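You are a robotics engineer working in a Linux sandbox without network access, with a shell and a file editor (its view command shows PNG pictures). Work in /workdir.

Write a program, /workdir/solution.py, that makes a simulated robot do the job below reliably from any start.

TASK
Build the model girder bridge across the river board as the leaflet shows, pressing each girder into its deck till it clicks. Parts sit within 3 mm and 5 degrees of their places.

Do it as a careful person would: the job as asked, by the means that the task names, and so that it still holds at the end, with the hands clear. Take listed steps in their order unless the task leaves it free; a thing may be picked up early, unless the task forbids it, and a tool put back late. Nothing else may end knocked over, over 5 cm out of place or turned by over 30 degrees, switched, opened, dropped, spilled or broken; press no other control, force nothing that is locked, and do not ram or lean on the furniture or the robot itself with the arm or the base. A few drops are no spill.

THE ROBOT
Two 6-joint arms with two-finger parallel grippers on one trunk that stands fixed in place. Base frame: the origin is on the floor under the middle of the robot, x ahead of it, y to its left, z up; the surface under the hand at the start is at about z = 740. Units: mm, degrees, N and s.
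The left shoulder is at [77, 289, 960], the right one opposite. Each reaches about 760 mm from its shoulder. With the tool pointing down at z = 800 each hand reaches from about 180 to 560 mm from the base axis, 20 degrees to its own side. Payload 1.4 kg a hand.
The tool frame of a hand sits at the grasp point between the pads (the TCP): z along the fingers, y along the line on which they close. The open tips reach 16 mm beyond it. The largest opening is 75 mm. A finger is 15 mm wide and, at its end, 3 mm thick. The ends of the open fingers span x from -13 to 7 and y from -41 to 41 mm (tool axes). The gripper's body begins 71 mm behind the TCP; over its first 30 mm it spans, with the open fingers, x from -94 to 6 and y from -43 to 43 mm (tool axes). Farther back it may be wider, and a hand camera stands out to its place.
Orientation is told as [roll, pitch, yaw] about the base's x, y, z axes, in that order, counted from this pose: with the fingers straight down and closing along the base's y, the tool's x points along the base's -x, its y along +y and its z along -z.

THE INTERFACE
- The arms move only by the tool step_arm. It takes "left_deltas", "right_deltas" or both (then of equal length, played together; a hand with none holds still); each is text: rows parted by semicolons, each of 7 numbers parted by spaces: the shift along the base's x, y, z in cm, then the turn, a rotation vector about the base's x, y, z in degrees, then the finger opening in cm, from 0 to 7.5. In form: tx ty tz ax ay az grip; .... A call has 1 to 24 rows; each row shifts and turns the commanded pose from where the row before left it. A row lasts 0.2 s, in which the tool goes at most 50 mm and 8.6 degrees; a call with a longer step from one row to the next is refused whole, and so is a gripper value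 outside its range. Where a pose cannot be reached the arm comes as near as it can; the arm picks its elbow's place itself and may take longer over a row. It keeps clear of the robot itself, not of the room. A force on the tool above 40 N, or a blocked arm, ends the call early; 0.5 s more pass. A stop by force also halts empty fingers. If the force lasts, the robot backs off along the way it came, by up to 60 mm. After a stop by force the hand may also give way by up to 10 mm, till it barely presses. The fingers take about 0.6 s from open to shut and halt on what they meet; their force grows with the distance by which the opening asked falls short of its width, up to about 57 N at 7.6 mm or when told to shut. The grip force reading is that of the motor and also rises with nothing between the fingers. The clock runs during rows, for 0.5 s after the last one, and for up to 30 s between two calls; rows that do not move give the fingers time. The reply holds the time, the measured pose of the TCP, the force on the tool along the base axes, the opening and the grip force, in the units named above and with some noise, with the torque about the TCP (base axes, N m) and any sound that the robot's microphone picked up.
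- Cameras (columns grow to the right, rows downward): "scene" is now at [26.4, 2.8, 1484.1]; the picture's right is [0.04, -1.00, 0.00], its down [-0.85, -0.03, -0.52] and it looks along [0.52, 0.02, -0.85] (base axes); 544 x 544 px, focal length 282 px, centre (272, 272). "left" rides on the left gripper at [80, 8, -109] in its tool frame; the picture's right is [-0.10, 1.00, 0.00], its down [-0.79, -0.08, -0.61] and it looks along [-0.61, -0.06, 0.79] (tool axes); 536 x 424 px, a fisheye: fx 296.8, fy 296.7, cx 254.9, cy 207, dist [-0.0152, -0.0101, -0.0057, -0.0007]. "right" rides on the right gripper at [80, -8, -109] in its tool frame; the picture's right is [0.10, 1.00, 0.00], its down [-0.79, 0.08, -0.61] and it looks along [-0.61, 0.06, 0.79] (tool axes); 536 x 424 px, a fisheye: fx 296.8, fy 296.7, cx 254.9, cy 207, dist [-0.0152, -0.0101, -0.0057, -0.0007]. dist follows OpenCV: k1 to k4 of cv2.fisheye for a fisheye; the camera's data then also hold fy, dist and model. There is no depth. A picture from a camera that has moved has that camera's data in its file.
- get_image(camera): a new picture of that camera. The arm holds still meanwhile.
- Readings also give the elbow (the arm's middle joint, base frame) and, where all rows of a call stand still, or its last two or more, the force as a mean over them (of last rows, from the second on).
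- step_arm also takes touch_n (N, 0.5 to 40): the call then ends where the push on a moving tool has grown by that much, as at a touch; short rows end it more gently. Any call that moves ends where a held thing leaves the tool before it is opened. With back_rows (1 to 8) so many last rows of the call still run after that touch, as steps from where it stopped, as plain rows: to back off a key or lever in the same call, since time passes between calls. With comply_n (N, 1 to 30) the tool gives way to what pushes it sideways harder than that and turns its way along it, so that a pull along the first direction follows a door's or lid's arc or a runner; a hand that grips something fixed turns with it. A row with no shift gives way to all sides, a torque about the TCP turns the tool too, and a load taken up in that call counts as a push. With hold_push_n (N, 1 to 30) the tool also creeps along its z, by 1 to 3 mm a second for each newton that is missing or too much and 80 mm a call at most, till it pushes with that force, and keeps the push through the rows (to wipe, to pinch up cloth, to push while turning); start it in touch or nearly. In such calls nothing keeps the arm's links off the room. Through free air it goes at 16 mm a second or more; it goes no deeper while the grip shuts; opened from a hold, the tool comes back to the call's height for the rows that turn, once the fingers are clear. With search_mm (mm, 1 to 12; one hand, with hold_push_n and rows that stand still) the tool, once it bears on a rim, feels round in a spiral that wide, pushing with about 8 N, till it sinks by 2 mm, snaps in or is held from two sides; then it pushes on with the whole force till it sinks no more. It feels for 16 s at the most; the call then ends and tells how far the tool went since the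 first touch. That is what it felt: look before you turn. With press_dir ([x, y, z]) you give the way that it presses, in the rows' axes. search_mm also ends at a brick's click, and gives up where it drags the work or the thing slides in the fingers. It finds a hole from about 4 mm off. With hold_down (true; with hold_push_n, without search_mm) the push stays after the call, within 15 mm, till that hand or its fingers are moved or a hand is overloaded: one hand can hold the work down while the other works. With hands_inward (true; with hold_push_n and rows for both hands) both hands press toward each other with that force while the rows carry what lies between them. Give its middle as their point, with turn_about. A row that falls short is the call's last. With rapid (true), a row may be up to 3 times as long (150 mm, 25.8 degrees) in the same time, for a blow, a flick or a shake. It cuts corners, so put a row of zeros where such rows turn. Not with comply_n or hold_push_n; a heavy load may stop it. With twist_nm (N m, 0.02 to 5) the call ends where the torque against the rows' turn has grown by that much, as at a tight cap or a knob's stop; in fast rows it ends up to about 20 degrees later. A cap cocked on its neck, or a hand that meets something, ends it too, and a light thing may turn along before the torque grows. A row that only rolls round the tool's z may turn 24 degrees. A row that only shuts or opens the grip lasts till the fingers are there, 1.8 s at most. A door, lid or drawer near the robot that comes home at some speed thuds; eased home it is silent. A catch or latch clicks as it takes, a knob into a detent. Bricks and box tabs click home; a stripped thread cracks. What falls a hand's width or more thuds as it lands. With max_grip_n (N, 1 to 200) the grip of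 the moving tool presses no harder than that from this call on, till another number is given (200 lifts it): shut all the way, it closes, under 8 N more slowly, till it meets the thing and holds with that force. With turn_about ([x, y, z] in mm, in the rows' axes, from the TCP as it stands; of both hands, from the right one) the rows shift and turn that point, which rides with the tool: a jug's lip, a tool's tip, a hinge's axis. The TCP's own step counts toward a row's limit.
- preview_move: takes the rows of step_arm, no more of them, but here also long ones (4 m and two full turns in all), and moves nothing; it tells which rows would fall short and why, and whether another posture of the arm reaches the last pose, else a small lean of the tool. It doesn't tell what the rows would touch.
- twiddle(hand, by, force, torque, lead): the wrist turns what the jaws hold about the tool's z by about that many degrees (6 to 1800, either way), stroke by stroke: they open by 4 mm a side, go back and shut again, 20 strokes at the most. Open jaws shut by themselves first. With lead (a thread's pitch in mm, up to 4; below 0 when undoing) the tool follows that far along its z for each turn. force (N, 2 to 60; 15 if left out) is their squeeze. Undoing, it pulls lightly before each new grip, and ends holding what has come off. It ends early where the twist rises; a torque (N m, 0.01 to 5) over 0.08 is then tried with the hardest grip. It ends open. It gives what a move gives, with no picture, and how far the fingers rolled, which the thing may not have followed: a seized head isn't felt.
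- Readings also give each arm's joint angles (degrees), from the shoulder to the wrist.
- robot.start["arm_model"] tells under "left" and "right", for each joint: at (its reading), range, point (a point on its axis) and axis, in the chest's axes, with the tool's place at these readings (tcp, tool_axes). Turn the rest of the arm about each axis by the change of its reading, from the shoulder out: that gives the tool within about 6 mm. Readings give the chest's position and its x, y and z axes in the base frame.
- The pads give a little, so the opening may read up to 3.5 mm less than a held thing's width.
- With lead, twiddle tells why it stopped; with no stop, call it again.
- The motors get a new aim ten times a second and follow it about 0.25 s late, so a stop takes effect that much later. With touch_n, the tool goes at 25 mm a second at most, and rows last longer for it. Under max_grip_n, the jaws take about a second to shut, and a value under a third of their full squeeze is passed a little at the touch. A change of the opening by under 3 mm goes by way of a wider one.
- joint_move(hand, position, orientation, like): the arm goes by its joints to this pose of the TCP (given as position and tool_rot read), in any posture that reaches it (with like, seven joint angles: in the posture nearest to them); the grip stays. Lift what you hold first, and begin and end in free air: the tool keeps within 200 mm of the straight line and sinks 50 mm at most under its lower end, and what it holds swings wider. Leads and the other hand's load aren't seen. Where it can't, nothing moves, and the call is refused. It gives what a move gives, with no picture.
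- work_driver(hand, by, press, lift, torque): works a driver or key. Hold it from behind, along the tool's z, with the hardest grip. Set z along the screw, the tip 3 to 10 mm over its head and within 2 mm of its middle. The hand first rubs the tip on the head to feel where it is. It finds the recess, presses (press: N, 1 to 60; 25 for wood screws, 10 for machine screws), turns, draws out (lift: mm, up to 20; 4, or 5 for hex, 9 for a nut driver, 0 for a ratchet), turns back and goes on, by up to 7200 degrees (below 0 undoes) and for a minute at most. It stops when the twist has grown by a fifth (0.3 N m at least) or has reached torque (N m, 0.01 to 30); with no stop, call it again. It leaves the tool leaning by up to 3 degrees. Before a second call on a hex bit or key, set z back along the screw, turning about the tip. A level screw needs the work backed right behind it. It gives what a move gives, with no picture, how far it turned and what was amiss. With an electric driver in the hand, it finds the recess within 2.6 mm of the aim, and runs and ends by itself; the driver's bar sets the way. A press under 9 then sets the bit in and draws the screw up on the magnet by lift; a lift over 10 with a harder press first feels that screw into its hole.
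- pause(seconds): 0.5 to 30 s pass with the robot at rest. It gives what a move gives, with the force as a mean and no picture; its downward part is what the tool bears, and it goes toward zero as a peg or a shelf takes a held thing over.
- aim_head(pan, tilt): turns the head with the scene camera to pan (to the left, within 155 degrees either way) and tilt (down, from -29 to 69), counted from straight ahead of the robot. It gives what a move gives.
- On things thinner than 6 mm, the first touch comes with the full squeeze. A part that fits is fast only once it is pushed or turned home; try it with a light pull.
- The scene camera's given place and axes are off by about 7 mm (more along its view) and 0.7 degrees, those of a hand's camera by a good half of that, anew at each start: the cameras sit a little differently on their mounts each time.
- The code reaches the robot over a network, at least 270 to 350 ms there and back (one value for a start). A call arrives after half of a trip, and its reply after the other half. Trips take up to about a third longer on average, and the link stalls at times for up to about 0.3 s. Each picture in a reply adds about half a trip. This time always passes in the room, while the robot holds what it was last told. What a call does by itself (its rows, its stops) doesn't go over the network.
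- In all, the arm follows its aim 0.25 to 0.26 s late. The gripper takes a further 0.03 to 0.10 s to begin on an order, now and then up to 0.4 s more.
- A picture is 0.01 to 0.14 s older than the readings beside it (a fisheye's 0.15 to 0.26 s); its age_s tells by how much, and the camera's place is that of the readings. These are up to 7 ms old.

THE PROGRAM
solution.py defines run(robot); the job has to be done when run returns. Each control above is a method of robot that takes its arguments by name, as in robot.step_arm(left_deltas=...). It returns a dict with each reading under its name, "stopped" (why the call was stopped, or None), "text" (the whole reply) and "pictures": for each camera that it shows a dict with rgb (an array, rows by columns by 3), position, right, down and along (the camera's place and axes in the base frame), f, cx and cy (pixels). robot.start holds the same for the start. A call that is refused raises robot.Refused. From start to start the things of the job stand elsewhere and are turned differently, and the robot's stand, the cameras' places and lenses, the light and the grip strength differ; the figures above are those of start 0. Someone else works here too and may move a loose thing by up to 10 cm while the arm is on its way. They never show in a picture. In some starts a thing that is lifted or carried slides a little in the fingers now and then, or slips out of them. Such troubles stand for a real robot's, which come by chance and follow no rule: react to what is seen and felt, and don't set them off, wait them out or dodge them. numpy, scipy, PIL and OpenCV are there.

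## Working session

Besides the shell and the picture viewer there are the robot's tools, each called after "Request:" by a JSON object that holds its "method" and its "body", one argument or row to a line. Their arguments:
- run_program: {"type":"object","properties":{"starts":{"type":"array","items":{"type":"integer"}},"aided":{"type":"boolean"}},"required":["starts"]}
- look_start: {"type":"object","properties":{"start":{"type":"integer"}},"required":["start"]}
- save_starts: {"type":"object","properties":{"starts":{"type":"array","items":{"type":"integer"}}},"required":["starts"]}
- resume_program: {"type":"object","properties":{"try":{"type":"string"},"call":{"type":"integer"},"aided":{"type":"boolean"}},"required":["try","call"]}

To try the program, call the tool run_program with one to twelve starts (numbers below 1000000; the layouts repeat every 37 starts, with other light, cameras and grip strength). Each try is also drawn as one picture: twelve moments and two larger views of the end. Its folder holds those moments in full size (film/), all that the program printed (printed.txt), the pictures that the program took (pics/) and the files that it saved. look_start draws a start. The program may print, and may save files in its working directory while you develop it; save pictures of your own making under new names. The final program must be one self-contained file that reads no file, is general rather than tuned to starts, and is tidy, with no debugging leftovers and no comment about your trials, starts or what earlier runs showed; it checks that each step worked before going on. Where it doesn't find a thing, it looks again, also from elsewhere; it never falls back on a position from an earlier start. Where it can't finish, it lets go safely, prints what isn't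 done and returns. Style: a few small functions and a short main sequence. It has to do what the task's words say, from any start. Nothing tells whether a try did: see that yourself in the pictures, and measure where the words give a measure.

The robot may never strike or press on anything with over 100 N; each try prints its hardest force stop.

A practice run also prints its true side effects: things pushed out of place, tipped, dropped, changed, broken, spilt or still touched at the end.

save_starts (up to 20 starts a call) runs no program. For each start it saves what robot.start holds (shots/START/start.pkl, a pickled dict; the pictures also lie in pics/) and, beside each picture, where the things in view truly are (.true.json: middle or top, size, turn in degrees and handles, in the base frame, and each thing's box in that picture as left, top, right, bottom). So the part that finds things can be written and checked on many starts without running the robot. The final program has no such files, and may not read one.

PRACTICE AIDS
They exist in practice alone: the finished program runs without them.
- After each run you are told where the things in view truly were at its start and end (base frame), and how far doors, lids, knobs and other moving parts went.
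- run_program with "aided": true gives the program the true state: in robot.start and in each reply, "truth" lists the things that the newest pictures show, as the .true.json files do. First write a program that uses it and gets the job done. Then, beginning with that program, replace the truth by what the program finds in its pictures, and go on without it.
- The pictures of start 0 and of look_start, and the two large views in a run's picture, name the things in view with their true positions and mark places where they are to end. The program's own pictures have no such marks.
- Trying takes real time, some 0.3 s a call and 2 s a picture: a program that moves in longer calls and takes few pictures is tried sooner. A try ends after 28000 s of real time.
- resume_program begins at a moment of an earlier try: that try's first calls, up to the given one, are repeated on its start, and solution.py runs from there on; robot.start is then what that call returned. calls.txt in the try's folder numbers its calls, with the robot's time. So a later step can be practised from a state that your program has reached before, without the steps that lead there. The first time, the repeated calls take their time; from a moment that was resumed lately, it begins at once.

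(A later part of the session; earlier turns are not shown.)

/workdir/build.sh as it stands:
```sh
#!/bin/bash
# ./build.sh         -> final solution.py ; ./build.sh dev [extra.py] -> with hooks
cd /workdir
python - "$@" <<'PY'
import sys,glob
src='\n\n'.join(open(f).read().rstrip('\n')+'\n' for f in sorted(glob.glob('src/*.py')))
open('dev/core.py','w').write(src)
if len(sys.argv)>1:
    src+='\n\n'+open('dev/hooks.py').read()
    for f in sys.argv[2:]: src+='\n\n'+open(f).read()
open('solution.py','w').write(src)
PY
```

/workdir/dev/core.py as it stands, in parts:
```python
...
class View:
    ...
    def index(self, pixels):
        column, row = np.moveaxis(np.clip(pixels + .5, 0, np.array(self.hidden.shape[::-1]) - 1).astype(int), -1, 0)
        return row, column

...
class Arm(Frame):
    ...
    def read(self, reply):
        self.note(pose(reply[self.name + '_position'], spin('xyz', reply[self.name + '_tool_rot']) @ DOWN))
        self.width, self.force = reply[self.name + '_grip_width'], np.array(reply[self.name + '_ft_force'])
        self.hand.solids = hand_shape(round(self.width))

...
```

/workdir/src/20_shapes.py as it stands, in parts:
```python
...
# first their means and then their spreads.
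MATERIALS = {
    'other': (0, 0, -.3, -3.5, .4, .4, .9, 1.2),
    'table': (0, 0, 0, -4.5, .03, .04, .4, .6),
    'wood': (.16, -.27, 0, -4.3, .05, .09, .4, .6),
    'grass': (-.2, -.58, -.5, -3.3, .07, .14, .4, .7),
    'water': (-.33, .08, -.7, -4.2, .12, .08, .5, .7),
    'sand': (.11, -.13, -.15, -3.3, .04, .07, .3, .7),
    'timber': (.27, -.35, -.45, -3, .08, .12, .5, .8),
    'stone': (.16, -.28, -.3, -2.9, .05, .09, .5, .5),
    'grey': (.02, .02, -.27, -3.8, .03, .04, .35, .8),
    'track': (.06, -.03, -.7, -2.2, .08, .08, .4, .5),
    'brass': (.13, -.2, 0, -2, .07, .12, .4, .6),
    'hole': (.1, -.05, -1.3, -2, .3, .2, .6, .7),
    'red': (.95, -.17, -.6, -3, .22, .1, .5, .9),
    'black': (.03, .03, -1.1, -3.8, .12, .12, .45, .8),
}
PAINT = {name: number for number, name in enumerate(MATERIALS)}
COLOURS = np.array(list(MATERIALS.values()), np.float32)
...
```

```bash
cd /workdir; cat src/65_seeing.py src/90_job.py; cat src/0*.py; cat dev/hooks.py dev/t1.py dev/off.py dev/m.py
```

```text
# ---------------------------------------------------------------- looking and finding

SIGHT = np.array([-.36, 0, .93])


def look(arm):
    picture = arm.robot.get_image(camera=arm.name)['pictures'][arm.name]
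    arm.camera.loosen((.03, .03, .03, .01, .01, .01))
    return View(picture, arm.camera, arm.hand.solids[:10])


def effort(arm, tools):
    """The cost of hand poses that can also be left upward and backward. It grows toward the joints' limits."""
    margin = np.min([arm.margin(each) for each in (tools, raised(tools, 22), backed(tools, 50))], 0)
    return np.where(margin > 0, 8 * np.exp(-np.abs(margin) / 7), np.inf)


def park(arm):
    if norm(arm.pose()[:2, 3] - (270, 440 * arm.side)) > 30:
        arm.swing(flat(270, 440 * arm.side, 975, 35 * arm.side) @ pose(turn=DOWN))


def make_way(site, arm):
    for other in site.arms:
        if other is not arm and not other.held:
            park(other)


def gaze(site, arm, point, way, lean=0, turn=0):
    """A view of a point from a given distance, with the hand as near to the wished lean and turn as it can be."""
    make_way(site, arm)
    heading = np.degrees(np.arctan2(*(point - arm.foot[:3, 3])[1::-1]))
    leans, turns, ways = grid(range(-30, 60, 10), range(-90, 91, 15), way * np.array([1, 1.2, 1.5])).T
    tools = pose(point, spin('yz', np.c_[-leans, heading + turns]) @ DOWN) @ pose(-arm.bracket[:3, 3] - np.outer(ways, SIGHT))
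    cost = effort(arm, tools) + np.abs(leans - lean) / 10 + np.abs(turns - turn) / 20 + 10 * ways / way
    cost += 30 - clearance(hand_points(tools, 75), site.obstacles()) + np.maximum(860 - tools[:, 2, 3], 0)
    if cost.min() == np.inf:
        raise Trouble('a place is out of sight')
    arm.swing(tools[cost.argmin()])
    return look(arm)


def see(site, view, part):
    """Brings the place of a part up to date. Tells whether it is about where it was thought to be."""
    before = site.state()
    for spread in .05, 3:
        part.loosen(spread * np.array([1, 1, 1, .5, .5, .5] if part.parent else [1, 1, .2, .1, .1, .5]))
        if site.match(view, part.group()) > .4:
            return True
    site.restore(before)
    return False


def guesses(site, view, part, middle, radius, rests):
    """The likeliest places of a part near a point, by the colours that its faces would cover."""
    shapes = [(inv(part.pose()) @ body.pose(), body.solids) for body in part.group()]
    faces = [(carry(local, points), normals @ local[:3, :3].T, paint)
             for local, solids in shapes for points, normals, paint in [face_points(solids, 400 // len(shapes))]]
    points, normals, paint = map(np.concatenate, zip(*faces))
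    evidence = view.evidence([body for body in site.bodies() if body not in part.group() + [site.river]])

    def places(tries):
        return pose(np.c_[tries[:, :2], np.zeros(len(tries))], spin('z', tries[:, 2:3])) @ rests[tries[:, 3].astype(int)]

    def score(tries):
        seen = (inv(view.place) @ places(tries)).astype(np.float32)
        spots = points.astype(np.float32) @ seen[:, :3, :3].mT + seen[:, None, :3, 3]
        facing = -(normals.astype(np.float32) @ seen[:, :3, :3].mT * spots).sum(-1) / norm(spots, axis=-1) ** 3
        return (np.maximum(facing, 0) * evidence[(*view.index(view.pixels(spots)), paint)]).sum(1)

    offsets = np.linspace(-radius, radius, int(radius / 8) + 2)
    tries = grid(middle[0] + offsets, middle[1] + offsets, range(0, 360 // len(part.kind.turns), 20), range(len(rests)))
    for spread in 6, 3, 1.5:
        tries = tries[np.argsort(-score(tries))[:400]]
        tries = np.vstack([tries] + [tries + RANDOM.normal(size=tries.shape) * (spread, spread, spread, 0) for _ in range(4)])
    tries, best = tries[np.argsort(-score(tries))], []
    while len(tries) and len(best) < 4:
        best.append(tries[0])
        tries = tries[(np.abs(tries - tries[0]) > (15, 15, 25, .5)).any(1)]
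    return places(np.array(best))


def find(site, view, part, middle, radius, heights):
    """Looks for a part in a view. Tells whether it was found."""
    rests = np.array([raised(rest, height) for rest in part.kind.rests for height in heights])
    before, results = site.state(), []
    for place in guesses(site, view, part, middle, radius, rests):
        part.attach(None, (4, 4, .5, .1, .1, 2) if part in (site.river, site.rack) else (4, 4, 4, 4, 4, 4), place)
        results.append((site.match(view, part.group()), site.state()))
        site.restore(before)
    quality, state = max(results, key=lambda result: result[0])
    if quality > .4:
        site.restore(state)
        part.known = True
    return quality > .4
# ---------------------------------------------------------------- the job

def get_bearings(site):
    """Measures where each camera sits on its hand, finds the river board, and learns each arm's errors from it."""
    for arm in site.arms:
        site.match(View(site.robot.start['pictures'][arm.name], arm.camera), [arm.hand], .2)
    for arm in site.arms:
        park(arm)
    for pan, tilt in (0, 55), (15, 50), (-15, 60):
        site.robot.aim_head(pan=pan, tilt=tilt)
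        picture = site.robot.get_image(camera='scene')['pictures']['scene']
        site.head.parent.local = camera_pose(picture)
        if find(site, View(picture, site.head), site.river, (550, 0), 200, [TABLE]):
            break
    else:
        raise Trouble('the river board was not found')
    site.leaflet.local = pose(site.river.pose()[:3, 3])
    for arm in site.arms:
        for y, way, lean, turn in (40, 330, 10, 0), (150, 220, 10, -50), (150, 220, 10, 50), (90, 200, 40, 0):
            see(site, gaze(site, arm, carry(site.river.pose(), (0, y * arm.side, 20)), way, lean, turn), site.river)
    site.home = site.river.pose()


def run(robot):
    site = Site(robot)
    get_bearings(site)
    survey(site)
# ================= dev hooks
import pickle as _pk, time as _time, os as _os
np.set_printoptions(precision=2,suppress=True,linewidth=200)
class D: truth={}; calls=0; n=0; views=[]; t=0; view=None; cheat=False; site=None; t0=_time.process_time(); log=[]; draw=True
NAMES={'river board':'river board','rack':'girder board','abutment':'stone abutment','footing':'pointed pier footing','pier':'stone pier','deck':'bridge deck','girder':'lattice girder','bracing':'top bracing'}
_logf=open('log.txt','w'); _print=print
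def print(*a,**k): _print(*a,**k,file=_logf,flush=True)
class Spy:
    def __init__(s,robot): s.r=robot; s.start=robot.start; s.Refused=robot.Refused
    def __getattr__(s,name):
        def call(**k):
            r=getattr(s.r,name)(**k); D.calls+=1; D.t=r.get('t',D.t)
            if r.get('truth'): D.truth=r['truth']
            if r.get('stopped'): print('   STOP',D.calls,r['stopped'])
            extra=[l for l in r['text'].split('\n') if not l.startswith(('t:','left_','right_','chest','head','taken','left joints','right joints'))]
            if extra: print('   TEXT',D.calls,extra)
            return r
        return call
def true_poses(name):
    out=[]
    for t in D.truth:
        if t['name']==NAMES[name]:
            out.append(flat(*t['centre'][:2],t['foot_top_z'][0],t['yaw']+90))
    return out
def overlay(view):
    site=D.site; im=cv2.resize(np.clip(view.lens['rgb']*min(2.,200/np.percentile(view.lens['rgb'],95)),0,255).astype('u1'),None,fx=2,fy=2,interpolation=cv2.INTER_CUBIC)
    for pts,col in getattr(view,'marks',[]):
        for u,v in pts:
            cv2.circle(im,(int((u*2+.5)*8),int((v*2+.5)*8)),7,col,-1,cv2.LINE_AA,3)
    cv2.putText(im,'%d %s'%(view.no,getattr(view,'said','')),(5,im.shape[0]-8),0,.6,(255,255,0),2)
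    cv2.imwrite('o%03d.jpg'%view.no,im[...,::-1],[1,85])
_vinit=View.__init__
def _init(s,picture,camera,covers=()):
    _vinit(s,picture,camera,covers); s.no=D.calls; s.marks=[]; s.said=''
    if not D.calls: s.no=900+D.n; D.n+=1
    s.rec=dict(no=s.no,picture=picture,place=s.place,local=camera.local,tint=camera.tint,truth=D.truth,fits=[],arm=getattr(camera.parent,'name',None),joints=getattr(camera.parent,'joints',None),width=getattr(camera.parent,'width',None))
    D.views.append(s.rec)
View.__init__=_init
_match=World.match
def _m(s,view,bodies,least=.4):
    b=bodies[0]; before=inv(view.camera.pose())@b.pose(); C=view.camera.pose(); t=_time.process_time(); st=s.state()
    q=_match(s,view,bodies,least); after=inv(view.place)@b.pose()
    g=gap(C@before,C@after)
    print('  #%d %s q%.2f d%s cam%s %.1fs'%(view.no,b.name,q,g,gap(C,view.place),_time.process_time()-t))
    view.rec['place']=view.place; view.rec['fits'].append((b.name,q,[(x.name,x.pose()) for x in bodies])); view.rec['bodies']=[(x.name,x.pose()) for x in s.bodies()]
    if D.draw:
        for x in bodies: view.marks.append((view.project(view.outline(x,list(dict.fromkeys(s.bodies()+bodies)))[0]),(0,255,0) if q>=least else (255,0,255)))
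        view.said+=' %s %.2f'%(b.name[:5],q); overlay(view)
    return q
World.match=_m
_find=find
def find(site,view,part,middle,radius,heights):
    if not D.cheat: return _find(site,view,part,middle,radius,heights)
    for T in true_poses(part.name):
        if norm(T[:2,3]-middle[:2])<radius*1.4 and not any(b.name==part.name and b is not part and norm(b.pose()[:2,3]-T[:2,3])<25 for b in site.bodies()):
            res=[]; before=site.state()
            if part in (site.river,site.rack) and abs(yaw_of(T))>90: T=T@flat(0,0,0,180)
            for a in ((0,180) if part.name=='abutment' else (0,)):
                part.attach(None,(4,4,.5,.1,.1,2) if part in (site.river,site.rack) else (5,5,4,4,4,4),T@flat(0,0,0,a))
                res.append((site.match(view,part.group()),site.state())); site.restore(before)
            q,st=max(res,key=lambda r:r[0])
            if q>.4: site.restore(st); part.known=True; return True
    return False
_move=Arm.move
def _mv(s,tool,*a,**k):
    c=D.calls; r=_move(s,tool,*a,**k); print('  move',s.name,D.calls,'calls',D.calls-c,'at',tool[:3,3],'miss',gap(s.pose(),tool)); return r
Arm.move=_mv
_swing=Arm.swing
def _sw(s,tool,*a,**k):
    r=_swing(s,tool,*a,**k); print('  swing',s.name,D.calls,'at',tool[:3,3],'miss',gap(s.pose(),tool),'q',s.joints.round(0)); return r
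Arm.swing=_sw
_sinit=Site.__init__
def _si(s,robot): _sinit(s,robot); D.site=s
Site.__init__=_si
def checkpoint(tag):
    s=D.site; idx={id(f):i for i,f in enumerate(s.frames)}
    enc=lambda v:('frame',idx[id(v)]) if isinstance(v,Frame) else v
    keys=('parent','local','known','tint','held','joints','rest','opening','width','grasp','seated')
    _pk.dump((D.calls,s.cov,s.home,[{k:enc(getattr(f,k)) for k in keys if hasattr(f,k)} for f in s.frames]),open('ck_%s.pkl'%tag,'wb'))
    print('== checkpoint',tag,'call',D.calls,'t',D.t,'cpu %.0f'%(_time.process_time()-D.t0))
def resume(robot,path):
    keep=robot.start; robot.start=_pk.load(open(_os.path.dirname(path)+'/start.pkl','rb')); s=Site(robot); robot.start=keep
    D.calls,s.cov,s.home,fr=_pk.load(open(path,'rb'))
    for f,d in zip(s.frames,fr):
        for k,v in d.items(): setattr(f,k,s.frames[v[1]] if isinstance(v,tuple) and v[0]=='frame' else v)
    for a in s.arms: a.hand.solids=hand_shape(round(a.width))
    return s
_run=run
def run(robot):
    robot=Spy(robot); _pk.dump(robot.start,open('start.pkl','wb'))
    try: (globals().get('trial') or _run)(robot)
    finally:
        _pk.dump(D.views,open('views.pkl','wb')); _print('calls',D.calls,'t',D.t,'cpu %.0f'%(_time.process_time()-D.t0))
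        if D.site:
            for a in D.site.arms: print(a.name,gap(a.foot,a.parent.pose()),a.local,gap(a.bracket,a.camera.local))
D.cheat=True
def trial(robot):
    site=Site(robot); get_bearings(site); checkpoint('bearings')
    R=site.river.pose(); right,left=site.arms
    for x,y,name in zip((-75,-25,25,75),[0]*4,site.parts['girder']):
        name.attach(site.rack,(.5,2,.3,.2,1.5,.3),flat(x,0,7)); name.known=True
    for arm,(x,y),way,names in ((right,(-70,-375),300,['rack']),(right,(-200,-150),320,['deck','bracing']),(left,(-200,150),320,['deck','bracing']),(left,(-200,400),330,['abutment','footing','pier']),(left,(0,400),330,['abutment','footing','pier'])):
        point=np.r_[R[:2,3]+(x,y),750]
        view=gaze(site,arm,point,way); see(site,view,site.river)
        for name in names:
            for part in site.parts[name]:
                if not part.known: find(site,view,part,point,200,[TABLE])
    for name in ('abutment','footing','pier'):
        for part in site.parts[name]:
            if part.known: see(site,gaze(site,left,part.pose()[:3,3]+(0,0,15),190,20),part)
    for b in site.bodies(): print(b.name,b.pose()[:3,3],yaw_of(b.pose()))
from core import *
import core,pickle,glob
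np.set_printoptions(precision=2,suppress=True,linewidth=170)
K=kit()
def load(pat): 
    out=[]
    for d in sorted(glob.glob('/workdir/runs/'+pat)):
        for r in pickle.load(open(d+'/views.pkl','rb')): r['run']=d.split('/')[-1]; out.append(r)
    return out
def rebuild(r,with_bodies=True):
    """world, view for a record: the camera fixed at its estimated place"""
    w=World(); tool=Frame(w,None,r['place']@inv(r['local']),np.zeros(6)); cam=Camera(w,tool,r['local'],np.full(6,1e-3)); cam.tint=r['tint']
    covers=()
    if r['arm']:
        h=Body(w,'hand',hand_shape(round(r['width']))); h.attach(tool,0,np.eye(4)); h.known=True; covers=h.solids[:10]
    B=[]
    for n,T in (r.get('bodies',[]) if with_bodies else []):
        if n in K: b=Body(w,n,K[n].solids); b.local=T; b.known=True; B.append(b)
    return w,View(r['picture'],cam,covers),B
def crop(v,w,b,s=6,pad=12,size=None):
    P=v.project(v.outline(b,list(dict.fromkeys(w.bodies()+[b])))[0]); lo=np.maximum(P.min(0)-pad,0).astype(int); hi=(P.max(0)+pad).astype(int)
    im=v.lens['rgb'][lo[1]:hi[1],lo[0]:hi[0]]
    if size: s=size/max(im.shape[:2])
    im=np.clip(im*(230/np.percentile(im,99)),0,255).astype('u1'); im=cv2.resize(im,None,fx=s,fy=s,interpolation=cv2.INTER_CUBIC)
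    for u in (P-lo+.5)*s-.5: cv2.circle(im,(int(u[0]*8),int(u[1]*8)),9,(0,255,0),-1,cv2.LINE_AA,3)
    if size: im=cv2.copyMakeBorder(im,0,size-im.shape[0],0,size-im.shape[1],0)
    return im
def sheet(ims,cols,path='/workdir/v/a.png'):
    ims=list(ims)
    while len(ims)%cols: ims.append(ims[0]*0)
    cv2.imwrite(path,np.vstack([np.hstack(ims[i:i+cols]) for i in range(0,len(ims),cols)])[...,::-1])
import sys,cv2,numpy as np,glob
run=glob.glob('/workdir/runs/%03d_*'%int(sys.argv[1]))[0]; ns=[int(a) for a in sys.argv[2:]]
cols=1 if len(ns)==1 else 2 if len(ns)<=4 else 3
w={1:1072,2:800,3:600}[cols]; h=w*424//536
ims=[cv2.resize(cv2.imread('%s/o%03d.jpg'%(run,n)),(w,h),interpolation=cv2.INTER_AREA) for n in ns]
while len(ims)%cols: ims.append(ims[0]*0)
cv2.imwrite('/workdir/v/a.png',np.vstack([np.hstack(ims[i:i+cols]) for i in range(0,len(ims),cols)]))cat: 'src/0*.py': No such file or directory
```

View /workdir/start0/pics/000_scene.png

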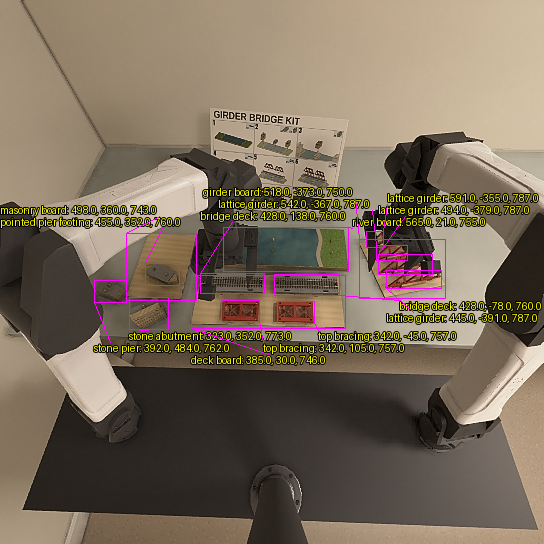

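```bash
cd /workdir; ls runs/012_start1 | head -50; cat runs/012_start1/log.txt | head -80
```

```text
calls.txt
ck_bearings.pkl
film
film.png
o003.jpg
o005.jpg
o007.jpg
o009.jpg
o011.jpg
o014.jpg
o016.jpg
o018.jpg
o020.jpg
o023.jpg
o025.jpg
o028.jpg
o030.jpg
o032.jpg
o034.jpg
o036.jpg
o038.jpg
o040.jpg
o900.jpg
o901.jpg
pics
printed.txt
solution.py
start.pkl
views.pklcat: runs/012_start1/log.txt: No such file or directory
```

```bash
cd /workdir; ls v | head -80; cat runs/012_start1/printed.txt | head -70; cat dev/col.py; cat shots/1/pics/000_scene.true.json | head -c 2500
```

```text
a.png
a1.png
a2.png
a3.png
a4.png
b.png
  #900 right hand q0.81 d[-2.32 -4.1   7.51 -0.07 -0.14 -0.18] cam[ 2.59  3.72 -7.32  0.07  0.14  0.18] 0.0s
  #901 left hand q0.79 d[-4.58  2.07  0.21 -0.16  0.    0.12] cam[ 4.59 -2.19 -0.2   0.16 -0.   -0.12] 0.0s
  swing left 1 at [270. 440. 975.] miss [ 0.1   1.2  -1.   -0.2   0.11 -0.5 ] q [34.  5. 10. 75.  0. -2.]
  #3 river board q0.76 d[15.79  9.36 -0.04  0.38 -0.25  0.41] cam[-8.53 -1.68  3.29 -0.38  0.28 -0.16] 0.1s
  swing right 4 at [522.32 -56.04 912.52] miss [ 0.32  0.96 -0.68 -0.05  0.09 -0.16] q [ 28.  40. -21.  42.  -0.   1.]
  #5 river board q0.80 d[ 5.38  8.7   8.16 -1.48 -3.18  1.9 ] cam[-0.01 -7.16  0.04  1.48  3.17 -1.93] 0.3s
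  swing right 6 at [577.24 -88.13 871.21] miss [-1.24 -2.32 -0.59 -0.18 -0.01 -0.22] q [ 27.  56. -42.  49. -20.  32.]
  #7 river board q0.81 d[ 0.41 -6.19 -1.16 -0.34  0.11 -0.46] cam[-1.6   4.46  0.25  0.33 -0.12  0.2 ] 0.1s
  swing right 8 at [ 591.78 -167.18  871.23] miss [1.96 2.1  1.73 0.55 0.09 0.82] q [ 12.  50. -31.  44.  14. -34.]
  #9 river board q0.77 d[-1.1  -0.73 -3.31 -0.13  0.05 -0.  ] cam[-0.52  1.2   2.57  0.13 -0.05 -0.2 ] 0.1s
  swing right 10 at [522.25 -96.42 872.94] miss [ 1.06  0.65  2.04  0.1  -0.29 -0.75] q [25. 30.  8. 10. -2. -2.]
  #11 river board q0.78 d[-0.38  1.32  2.62  0.21 -0.27 -0.08] cam[ 1.66 -0.8  -0.74 -0.22  0.28  0.06] 0.1s
  swing right 12 at [ 270. -440.  975.] miss [-3.13  0.02 -1.77  0.71  0.56  0.  ] q [-33.   4.  11.  72.  -2.  -1.]
  swing left 13 at [505.61 116.8  913.23] miss [ 0.81 -1.6   0.03 -0.24 -0.12  0.62] q [-22.  30.  -6.  36.   0.  -0.]
  #14 river board q0.81 d[-3.49 -0.55 -9.97  0.44  2.36  0.14] cam[-3.3   1.97 -0.83 -0.43 -2.34 -0.28] 0.3s
  swing left 15 at [572.03 247.53 872.01] miss [-1.07  0.27 -1.07 -0.17 -0.04 -0.73] q [ -2.  50. -31.  54. -24.  50.]
  #16 river board q0.75 d[-1.75 -1.92  2.73 -0.48  0.01 -0.08] cam[ 0.4  -0.23 -0.09  0.48 -0.01  0.17] 0.1s
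  swing left 17 at [559.45 132.19 872.02] miss [ 0.43  0.13  0.95  0.27 -0.13  1.16] q [-22.  54. -37.  57.  23. -51.]
  #18 river board q0.82 d[0.03 2.3  0.21 0.38 0.15 0.08] cam[-0.03 -1.41 -0.94 -0.38 -0.15 -0.07] 0.1s
  swing left 19 at [501.75 154.52 873.48] miss [ 1.08 -0.96  2.32  0.04 -0.2  -0.75] q [-18.  25.  16.  11.   1.  -2.]
  #20 river board q0.78 d[ 0.91  1.8   0.41 -0.1  -0.14  0.27] cam[ 0.61 -0.81  0.52  0.1   0.14 -0.3 ] 0.1s
== checkpoint bearings call 20 t 47.0 cpu 3
  swing left 21 at [270. 440. 975.] miss [-1.73 -0.18 -1.18 -0.43  0.53 -0.01] q [33.  6.  8. 77. -0. -2.]
  swing right 22 at [ 486.27 -326.38  900.5 ] miss [ 0.97  1.49 -1.68 -0.29 -0.13  0.53] q [-2. 25.  1. 42. -2. -1.]
  #23 river board q0.75 d[-3.31 -2.49 -5.85 -0.38  0.55  0.43] cam[-1.11  1.65  1.09  0.38 -0.53 -0.34] 0.1s
  #23 rack q0.61 d[ 0.8  -1.62  0.07 -0.05 -0.17 -0.23] cam[0.09 0.4  0.33 0.04 0.11 0.01] 0.2s
  swing right 24 at [ 375.54 -137.78  929.74] miss [-0.25 -1.46  1.24  0.09  0.02 -0.14] q [29. 18.  4. 56. -3. -1.]
  #25 river board q0.81 d[-1.32  1.24 -1.16  0.11  0.29  0.01] cam[-0.35 -0.44 -0.03 -0.12 -0.27 -0.04] 0.1s
  #25 deck q0.65 d[-0.49 -0.33  0.92 -0.51 -0.31 -0.9 ] cam[ 0.08  0.04 -0.05  0.   -0.    0.01] 0.1s
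  #25 deck q0.57 d[ 1.   -1.88  1.34 -0.18  0.22 -0.55] cam[-0.08  0.23 -0.05 -0.   -0.01  0.02] 0.0s
  #25 bracing q0.76 d[ 1.46  2.63 -2.93  0.45 -0.59 -0.37] cam[-0.14 -0.38  0.2   0.    0.02  0.01] 0.1s
  #25 bracing q0.67 d[ 2.23  2.46 -1.86 -0.2  -0.6  -0.61] cam[-0.15 -0.37  0.13  0.01  0.01  0.02] 0.1s
  swing right 26 at [ 270. -440.  975.] miss [ 0.22  1.03  0.41  0.11 -0.1  -0.4 ] q [-33.   4.  11.  73.  -2.  -2.]
  swing left 27 at [371.99 195.76 930.83] miss [ 1.13 -0.26 -0.97  0.14 -0.27  0.08] q [-18.  16.   7.  60.  -1.  -1.]
  #28 river board q0.81 d[-2.8  -1.23 -2.75 -0.04  0.35 -0.22] cam[ 0.3  -0.36  0.73  0.04 -0.35  0.22] 0.1s
  swing left 29 at [373.12 402.07 939.37] miss [ 0.22  0.8   0.68 -0.22  0.11  0.18] q [18. 15.  6. 61. -0. -2.]
  #30 river board q0.79 d[ 0.24  2.35 -3.54  0.29  0.11 -0.01] cam[-0.72 -0.75  1.14 -0.29 -0.11 -0.01] 0.1s
  #30 abutment q0.32 d[0. 0. 0. 0. 0. 0.] cam[0. 0. 0. 0. 0. 0.] 0.1s
  #30 abutment q0.56 d[ 5.77  1.05 -3.44  0.23 -1.38 -0.77] cam[-1.13 -0.41  0.53  0.03  0.03  0.1 ] 0.1s
  #30 abutment q0.30 d[0. 0. 0. 0. 0. 0.] cam[0. 0. 0. 0. 0. 0.] 0.1s
  #30 abutment q0.40 d[ 4.28  2.5  -4.97 -0.43  0.17 -0.45] cam[-0.8  -0.63  0.66  0.05  0.03  0.09] 0.1s
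  #30 footing q0.69 d[ 5.73  2.12  2.33 -2.47 -1.55  1.71] cam[-0.74 -0.29 -0.11 -0.02  0.01  0.07] 0.0s
  #30 pier q0.68 d[ 1.5   0.76 -2.04  0.35 -1.73  0.65] cam[-0.15 -0.12  0.22  0.01  0.02  0.01] 0.1s
  swing left 31 at [539.   402.45 923.93] miss [ 0.86 -0.64  0.74  0.32 -0.21 -0.29] q [ 12.  46. -36.  62.  -0.  -1.]
  #32 river board q0.80 d[-1.82 -2.18  1.33 -0.21 -0.08 -0.38] cam[-0.08 -0.05  0.17  0.2   0.08  0.37] 0.1s
  swing left 33 at [412.41 303.81 860.9 ] miss [-1.38  0.25  0.42 -0.01  0.21  0.27] q [ 1. 25. 11. 46. -0. -1.]
  #34 abutment q0.43 d[-0.41  0.55 -1.11 -0.63  0.05 -0.2 ] cam[ 0.18 -0.62  0.56 -0.15 -0.12 -0.02] 0.1s
  swing left 35 at [309.56 387.6  890.93] miss [-0.37  0.43  1.99  0.01 -0.36  0.42] q [19. -4. 39. 37.  0. -2.]
  #36 abutment q0.49 d[ 0.95  0.77  0.94 -0.24 -0.09 -0.3 ] cam[-0.5  -0.63 -0.52 -0.14  0.11  0.07] 0.1s
  swing left 37 at [442.91 437.92 896.5 ] miss [-0.67  0.23 -1.39 -0.2   0.58 -0.32] q [19. 25.  3. 43.  0. -2.]
  #38 footing q0.70 d[-0.36 -0.01  0.09 -0.32 -0.31  0.01] cam[ 0.13 -0.02  0.01  0.01 -0.03 -0.06] 0.1s
  swing left 39 at [307.89 310.97 904.14] miss [-0.27 -1.26 -1.01 -0.2  -0.07  0.16] q [ 3.  0. 31. 51. -0. -1.]
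  #40 pier q0.69 d[-0.31 -0.83 -2.33 -0.17  0.41 -0.13] cam[ 0.05  0.13  0.78  0.07 -0.11  0.06] 0.0s
right hand [ 269.87 -441.62  974.58] 145.5742005530543
left hand [308.39 312.58 906.1 ] -175.7430145668772
river board [636.06  34.02 740.2 ] 5.9711051411300335
rack [ 563.77 -329.89  740.04] -8.015637458334545
abutment [432.01 312.06 743.24] 164.32412116079462
abutment [376.12 421.86 735.81] 138.46949586155256
footing [509.55 471.98 741.59] -110.29086040226669
pier [356.46 322.66 736.92] 92.59245925468542
deck [476.15 -78.68 754.03] -0.6430458817017188
deck [477.03 136.44 754.09] -0.26853490365055993
girder [ 488.85 -319.04  746.9 ] -7.996128075205782
girder [ 538.47 -326.08  746.92] -8.004099358409055
girder [ 588.46 -333.15  747.05] -8.043382481606583
girder [ 637.96 -340.17  747.18] -7.990455831572754
bracing [391.94 -43.34 750.37] -0.15004339496399954
bracing [392.44 106.99 751.23] -0.3903843902771963
calls 40 t 87.8 cpu 7
from off import *
import sys
names=list(MATERIALS); data={n:[] for n in names}
def bodies_of(r):
    w,v,B=rebuild(r)
    for t in r['truth']:
        if t['name'] in('deck board','masonry board'):
            b=Body(w,'board',[block(0,0,160,420 if 'deck' in t['name'] else 235,0,6,'wood')]); b.local=flat(*t['centre'][:2],740,t['yaw']+90); b.known=True
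    return w,v
R=load(sys.argv[1]); last={}
for r in R:
    if 'bodies' in r: last[r['run']]=r['bodies']
for r in R:
    if not r['fits'] or r['no']>=900 or 'start24' in r['run'] or (r['no']<20 and r['no']>8): continue
    r['bodies']=last[r['run']]; w,v=bodies_of(r)
    H,W=v.hidden.shape; px=np.stack(np.meshgrid(np.arange(0,W,2),np.arange(0,H,2)),-1).reshape(-1,2).astype(float)
    d,p,n=cast(v.place[:3,3],v.rays(px),w.bodies()); g=v.ground(px,740)
    p[(p==0)&(g[:,0]>380)&(g[:,0]<620)&(abs(g[:,1])<600)]=1; d=np.where(p==1,norm(g-v.place[:3,3],axis=1),d)
    P=p.reshape((H+1)//2,-1).astype('u1'); k=np.ones((3,3),'u1'); pure=(cv2.erode(P,k)==cv2.dilate(P,k)).ravel()
    ok=~v.hidden[v.index(px)]; C=v.colours[v.index(px)]
    for i,nm in enumerate(names):
        m=np.flatnonzero((p==i)&ok&(pure if nm not in('brass','hole','sand','timber','track') else True)&((d<380)|(i==0)|(r['arm'] is None)))
        if len(m)>10 and r['arm']: data[nm].append(C[RANDOM.choice(m,200)])
for nm in names:
    if not data[nm]: continue
    X=np.vstack(data[nm]); med=np.median(X,0); sp=(np.percentile(X,90,0)-np.percentile(X,10,0))/2.56; Z=np.clip((X-med)/sp,-2.5,2.5); c=np.corrcoef(Z.T)
    within=np.median([(np.percentile(x,90,0)-np.percentile(x,10,0))/2.56 for x in data[nm]],0)
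    print('%-7s'%nm,len(data[nm]),med,sp,'within',within,'corr rb %.1f rl %.1f bl %.1f'%(c[0,1],c[0,2],c[1,2]))
im=np.full((900,1200,3),255,'u1'); cols=[(200,200,200),(120,120,120),(0,200,255),(0,160,0),(200,120,0),(180,180,255),(0,80,140),(0,140,200),(255,0,255),(80,0,80),(0,255,255),(0,0,0),(0,0,255),(50,50,50)]
for nm,c in zip(names,cols):
    if data[nm]:
        X=np.vstack(data[nm]); 
        for x in X[RANDOM.choice(len(X),2500)]: cv2.circle(im,(int(350+x[0]*600),int(250-x[1]*700)),1,c,-1)
for nm in names:
    if data[nm]: x=np.median(np.vstack(data[nm]),0); cv2.putText(im,nm,(int(350+x[0]*600),int(250-x[1]*700)),0,.5,(0,0,0),1)
cv2.imwrite('../v/a.png',im); pickle.dump(data,open('col.pkl','wb'))
{"time_s": 0.0, "things": [{"name": "river board", "centre": [635.0, 35.0, 755.0], "size": [460.0, 150.0, 30.0], "yaw": -84.0, "tilt": 0, "foot_top_z": [740.0, 770.0], "box": [208, 256, 334, 294]}, {"name": "stone abutment", "centre": [429.0, 312.0, 779.0], "size": [40.0, 76.0, 66.0], "yaw": -105.0, "tilt": 0, "foot_top_z": [746.0, 812.0], "box": [168, 300, 195, 330]}, {"name": "stone abutment", "centre": [374.0, 420.0, 773.0], "size": [40.0, 76.0, 66.0], "yaw": -131.0, "tilt": 0, "foot_top_z": [740.0, 806.0], "box": [126, 314, 161, 345]}, {"name": "pointed pier footing", "centre": [505.0, 470.0, 759.0], "size": [42.0, 116.0, 29.0], "yaw": 158.0, "tilt": 5, "foot_top_z": [739.0, 778.0], "box": [132, 288, 159, 306]}, {"name": "stone pier", "centre": [355.0, 322.0, 762.0], "size": [34.0, 68.0, 45.0], "yaw": 2.0, "tilt": 0, "foot_top_z": [740.0, 785.0], "box": [160, 330, 187, 345]}, {"name": "top bracing", "centre": [392.0, -45.0, 757.0], "size": [100.0, 58.0, 8.0], "yaw": -90.0, "tilt": 0, "foot_top_z": [753.0, 761.0], "box": [275, 323, 307, 343]}, {"name": "top bracing", "centre":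 [392.0, 105.0, 757.0], "size": [100.0, 58.0, 8.0], "yaw": -90.0, "tilt": 0, "foot_top_z": [753.0, 761.0], "box": [227, 321, 260, 340]}, {"name": "bridge deck", "centre": [478.0, -78.0, 760.0], "size": [183.0, 58.0, 15.0], "yaw": -90.0, "tilt": 0, "foot_top_z": [753.0, 768.0], "box": [273, 301, 329, 319]}, {"name": "bridge deck", "centre": [478.0, 138.0, 760.0], "size": [183.0, 58.0, 15.0], "yaw": -90.0, "tilt": 0, "foot_top_z": [753.0, 768.0], "box": [209, 298, 265, 316]}, {"name": "lattice girder", "centre": [490.0, -319.0, 787.0], "size": [170.0, 5.0, 81.0], "yaw": -98.0, "tilt": 0, "foot_top_z": [747.0, 828.0], "box": [346, 296, 398, 315]}, {"name": "lattice girder", "centre": [540.0, -326.0, 787.0], "size": [170.0, 5.0, 81.0], "yaw": -98.0, "tilt": 0, "foot_top_z": [747.0, 828.0], "box": [346, 284, 396, 303]}, {"name": "lattice girder", "centre": [589.0, -332.0, 787.0], "size": [170.0, 5.0, 81.0], "yaw": -98.0, "tilt": 0, "foot_top_z": [747.0, 828.0], "box": [346, 273, 394, 291]}, {"name": "lattice girder", "centre": [639.0, -339.0, 787.0], "size": [170.0, 5.0, 81.0], "yaw": -98.0, "tilt": 0, "foot_top_z": [747.0, 828.0], "box": [346, 262, 393, 281]}, {"name": "deck board", "centre": [435.0, 30.0, 746.0], "size": [420.0, 160.0, 13.0], "yaw": -90.0, "tilt": 0, "foot_top_z": [740.0, 753.0], "box": [201, 299, 334, 348]}, {"name": "masonry board", "centre": [545.0, 370.0, 743.0], 
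```

```bash
cd /workdir; python dev/m.py 12 3 28 30 32 34 36 2>&1; ls runs/012_start1/o*
```

```text
[ WARN:0@0.009] global loadsave.cpp:275 findDecoder imread_('/workdir/runs/012_start30/o003.jpg'): can't open/read file: check file path/integrity
Traceback (most recent call last):
  File "/workdir/dev/m.py", line 5, in <module>
    ims=[cv2.resize(cv2.imread('%s/o%03d.jpg'%(run,n)),(w,h),interpolation=cv2.INTER_AREA) for n in ns]
         ~~~~~~~~~~^^^^^^^^^^^^^^^^^^^^^^^^^^^^^^^^^^^^^^^^^^^^^^^^^^^^^^^^^^^^^^^^^^^^^^^
cv2.error: OpenCV(4.12.0) /io/opencv/modules/imgproc/src/resize.cpp:4208: error: (-215:Assertion failed) !ssize.empty() in function 'resize'

runs/012_start1/o003.jpg
runs/012_start1/o005.jpg
runs/012_start1/o007.jpg
runs/012_start1/o009.jpg
runs/012_start1/o011.jpg
runs/012_start1/o014.jpg
runs/012_start1/o016.jpg
runs/012_start1/o018.jpg
runs/012_start1/o020.jpg
runs/012_start1/o023.jpg
runs/012_start1/o025.jpg
runs/012_start1/o028.jpg
runs/012_start1/o030.jpg
runs/012_start1/o032.jpg
runs/012_start1/o034.jpg
runs/012_start1/o036.jpg
runs/012_start1/o038.jpg
runs/012_start1/o040.jpg
runs/012_start1/o900.jpg
runs/012_start1/o901.jpg
```

```bash
cd /workdir; cat > dev/m.py <<'E'
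import sys,cv2,numpy as np,glob
a=sys.argv[1].split('.'); run=glob.glob('/workdir/runs/%03d_start%s'%(int(a[0]),a[1] if len(a)>1 else '*'))[0]; ns=[int(a) for a in sys.argv[2:]]
cols=1 if len(ns)==1 else 2 if len(ns)<=4 else 3
w={1:1072,2:800,3:600}[cols]; h=w*424//536
ims=[cv2.resize(cv2.imread('%s/o%03d.jpg'%(run,n)),(w,h),interpolation=cv2.INTER_AREA) for n in ns]
while len(ims)%cols: ims.append(ims[0]*0)
cv2.imwrite('/workdir/v/a.png',np.vstack([np.hstack(ims[i:i+cols]) for i in range(0,len(ims),cols)]))
E
python - <<'E'
import re
s=open('/workdir/src/20_shapes.py').read()
a=s.index("MATERIALS = {"); b=s.index("PAINT =")
s=s[:a]+"""MATERIALS = {
    'other': (0, 0, -.3, -3.5, .4, .4, .9, 1.2),
    'table': (0, 0, -.05, -5.5, .02, .03, .3, .6),
    'wood': (.15, -.23, -.03, -5.3, .045, .08, .3, .8),
    'grass': (-.17, -.56, -.48, -4, .04, .08, .3, .5),
    'water': (-.26, .07, -.55, -5.1, .06, .06, .35, .6),
    'sand': (.09, -.13, -.08, -4.5, .04, .07, .3, .5),
    'timber': (.21, -.31, -.5, -3.7, .08, .12, .4, .7),
    'stone': (.13, -.21, -.32, -3.5, .035, .06, .35, .55),
    'grey': (.02, .02, -.21, -4.6, .025, .035, .25, .9),
    'track': (.09, -.06, -.75, -2.1, .06, .08, .4, .5),
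    'brass': (.12, -.12, -.35, -2.1, .05, .08, .4, .4),
    'hole': (.1, -.05, -1, -2.3, .25, .15, .6, .7),
    'red': (.92, -.21, -.7, -3.3, .18, .11, .4, .9),
    'black': (.03, .03, -1.1, -3.8, .12, .12, .45, .8),
}
"""+s[b:]
open('/workdir/src/20_shapes.py','w').write(s)
E
./build.sh; python dev/m.py 12.1 3 23 25 30 32 34
```

```text
(no output)
```

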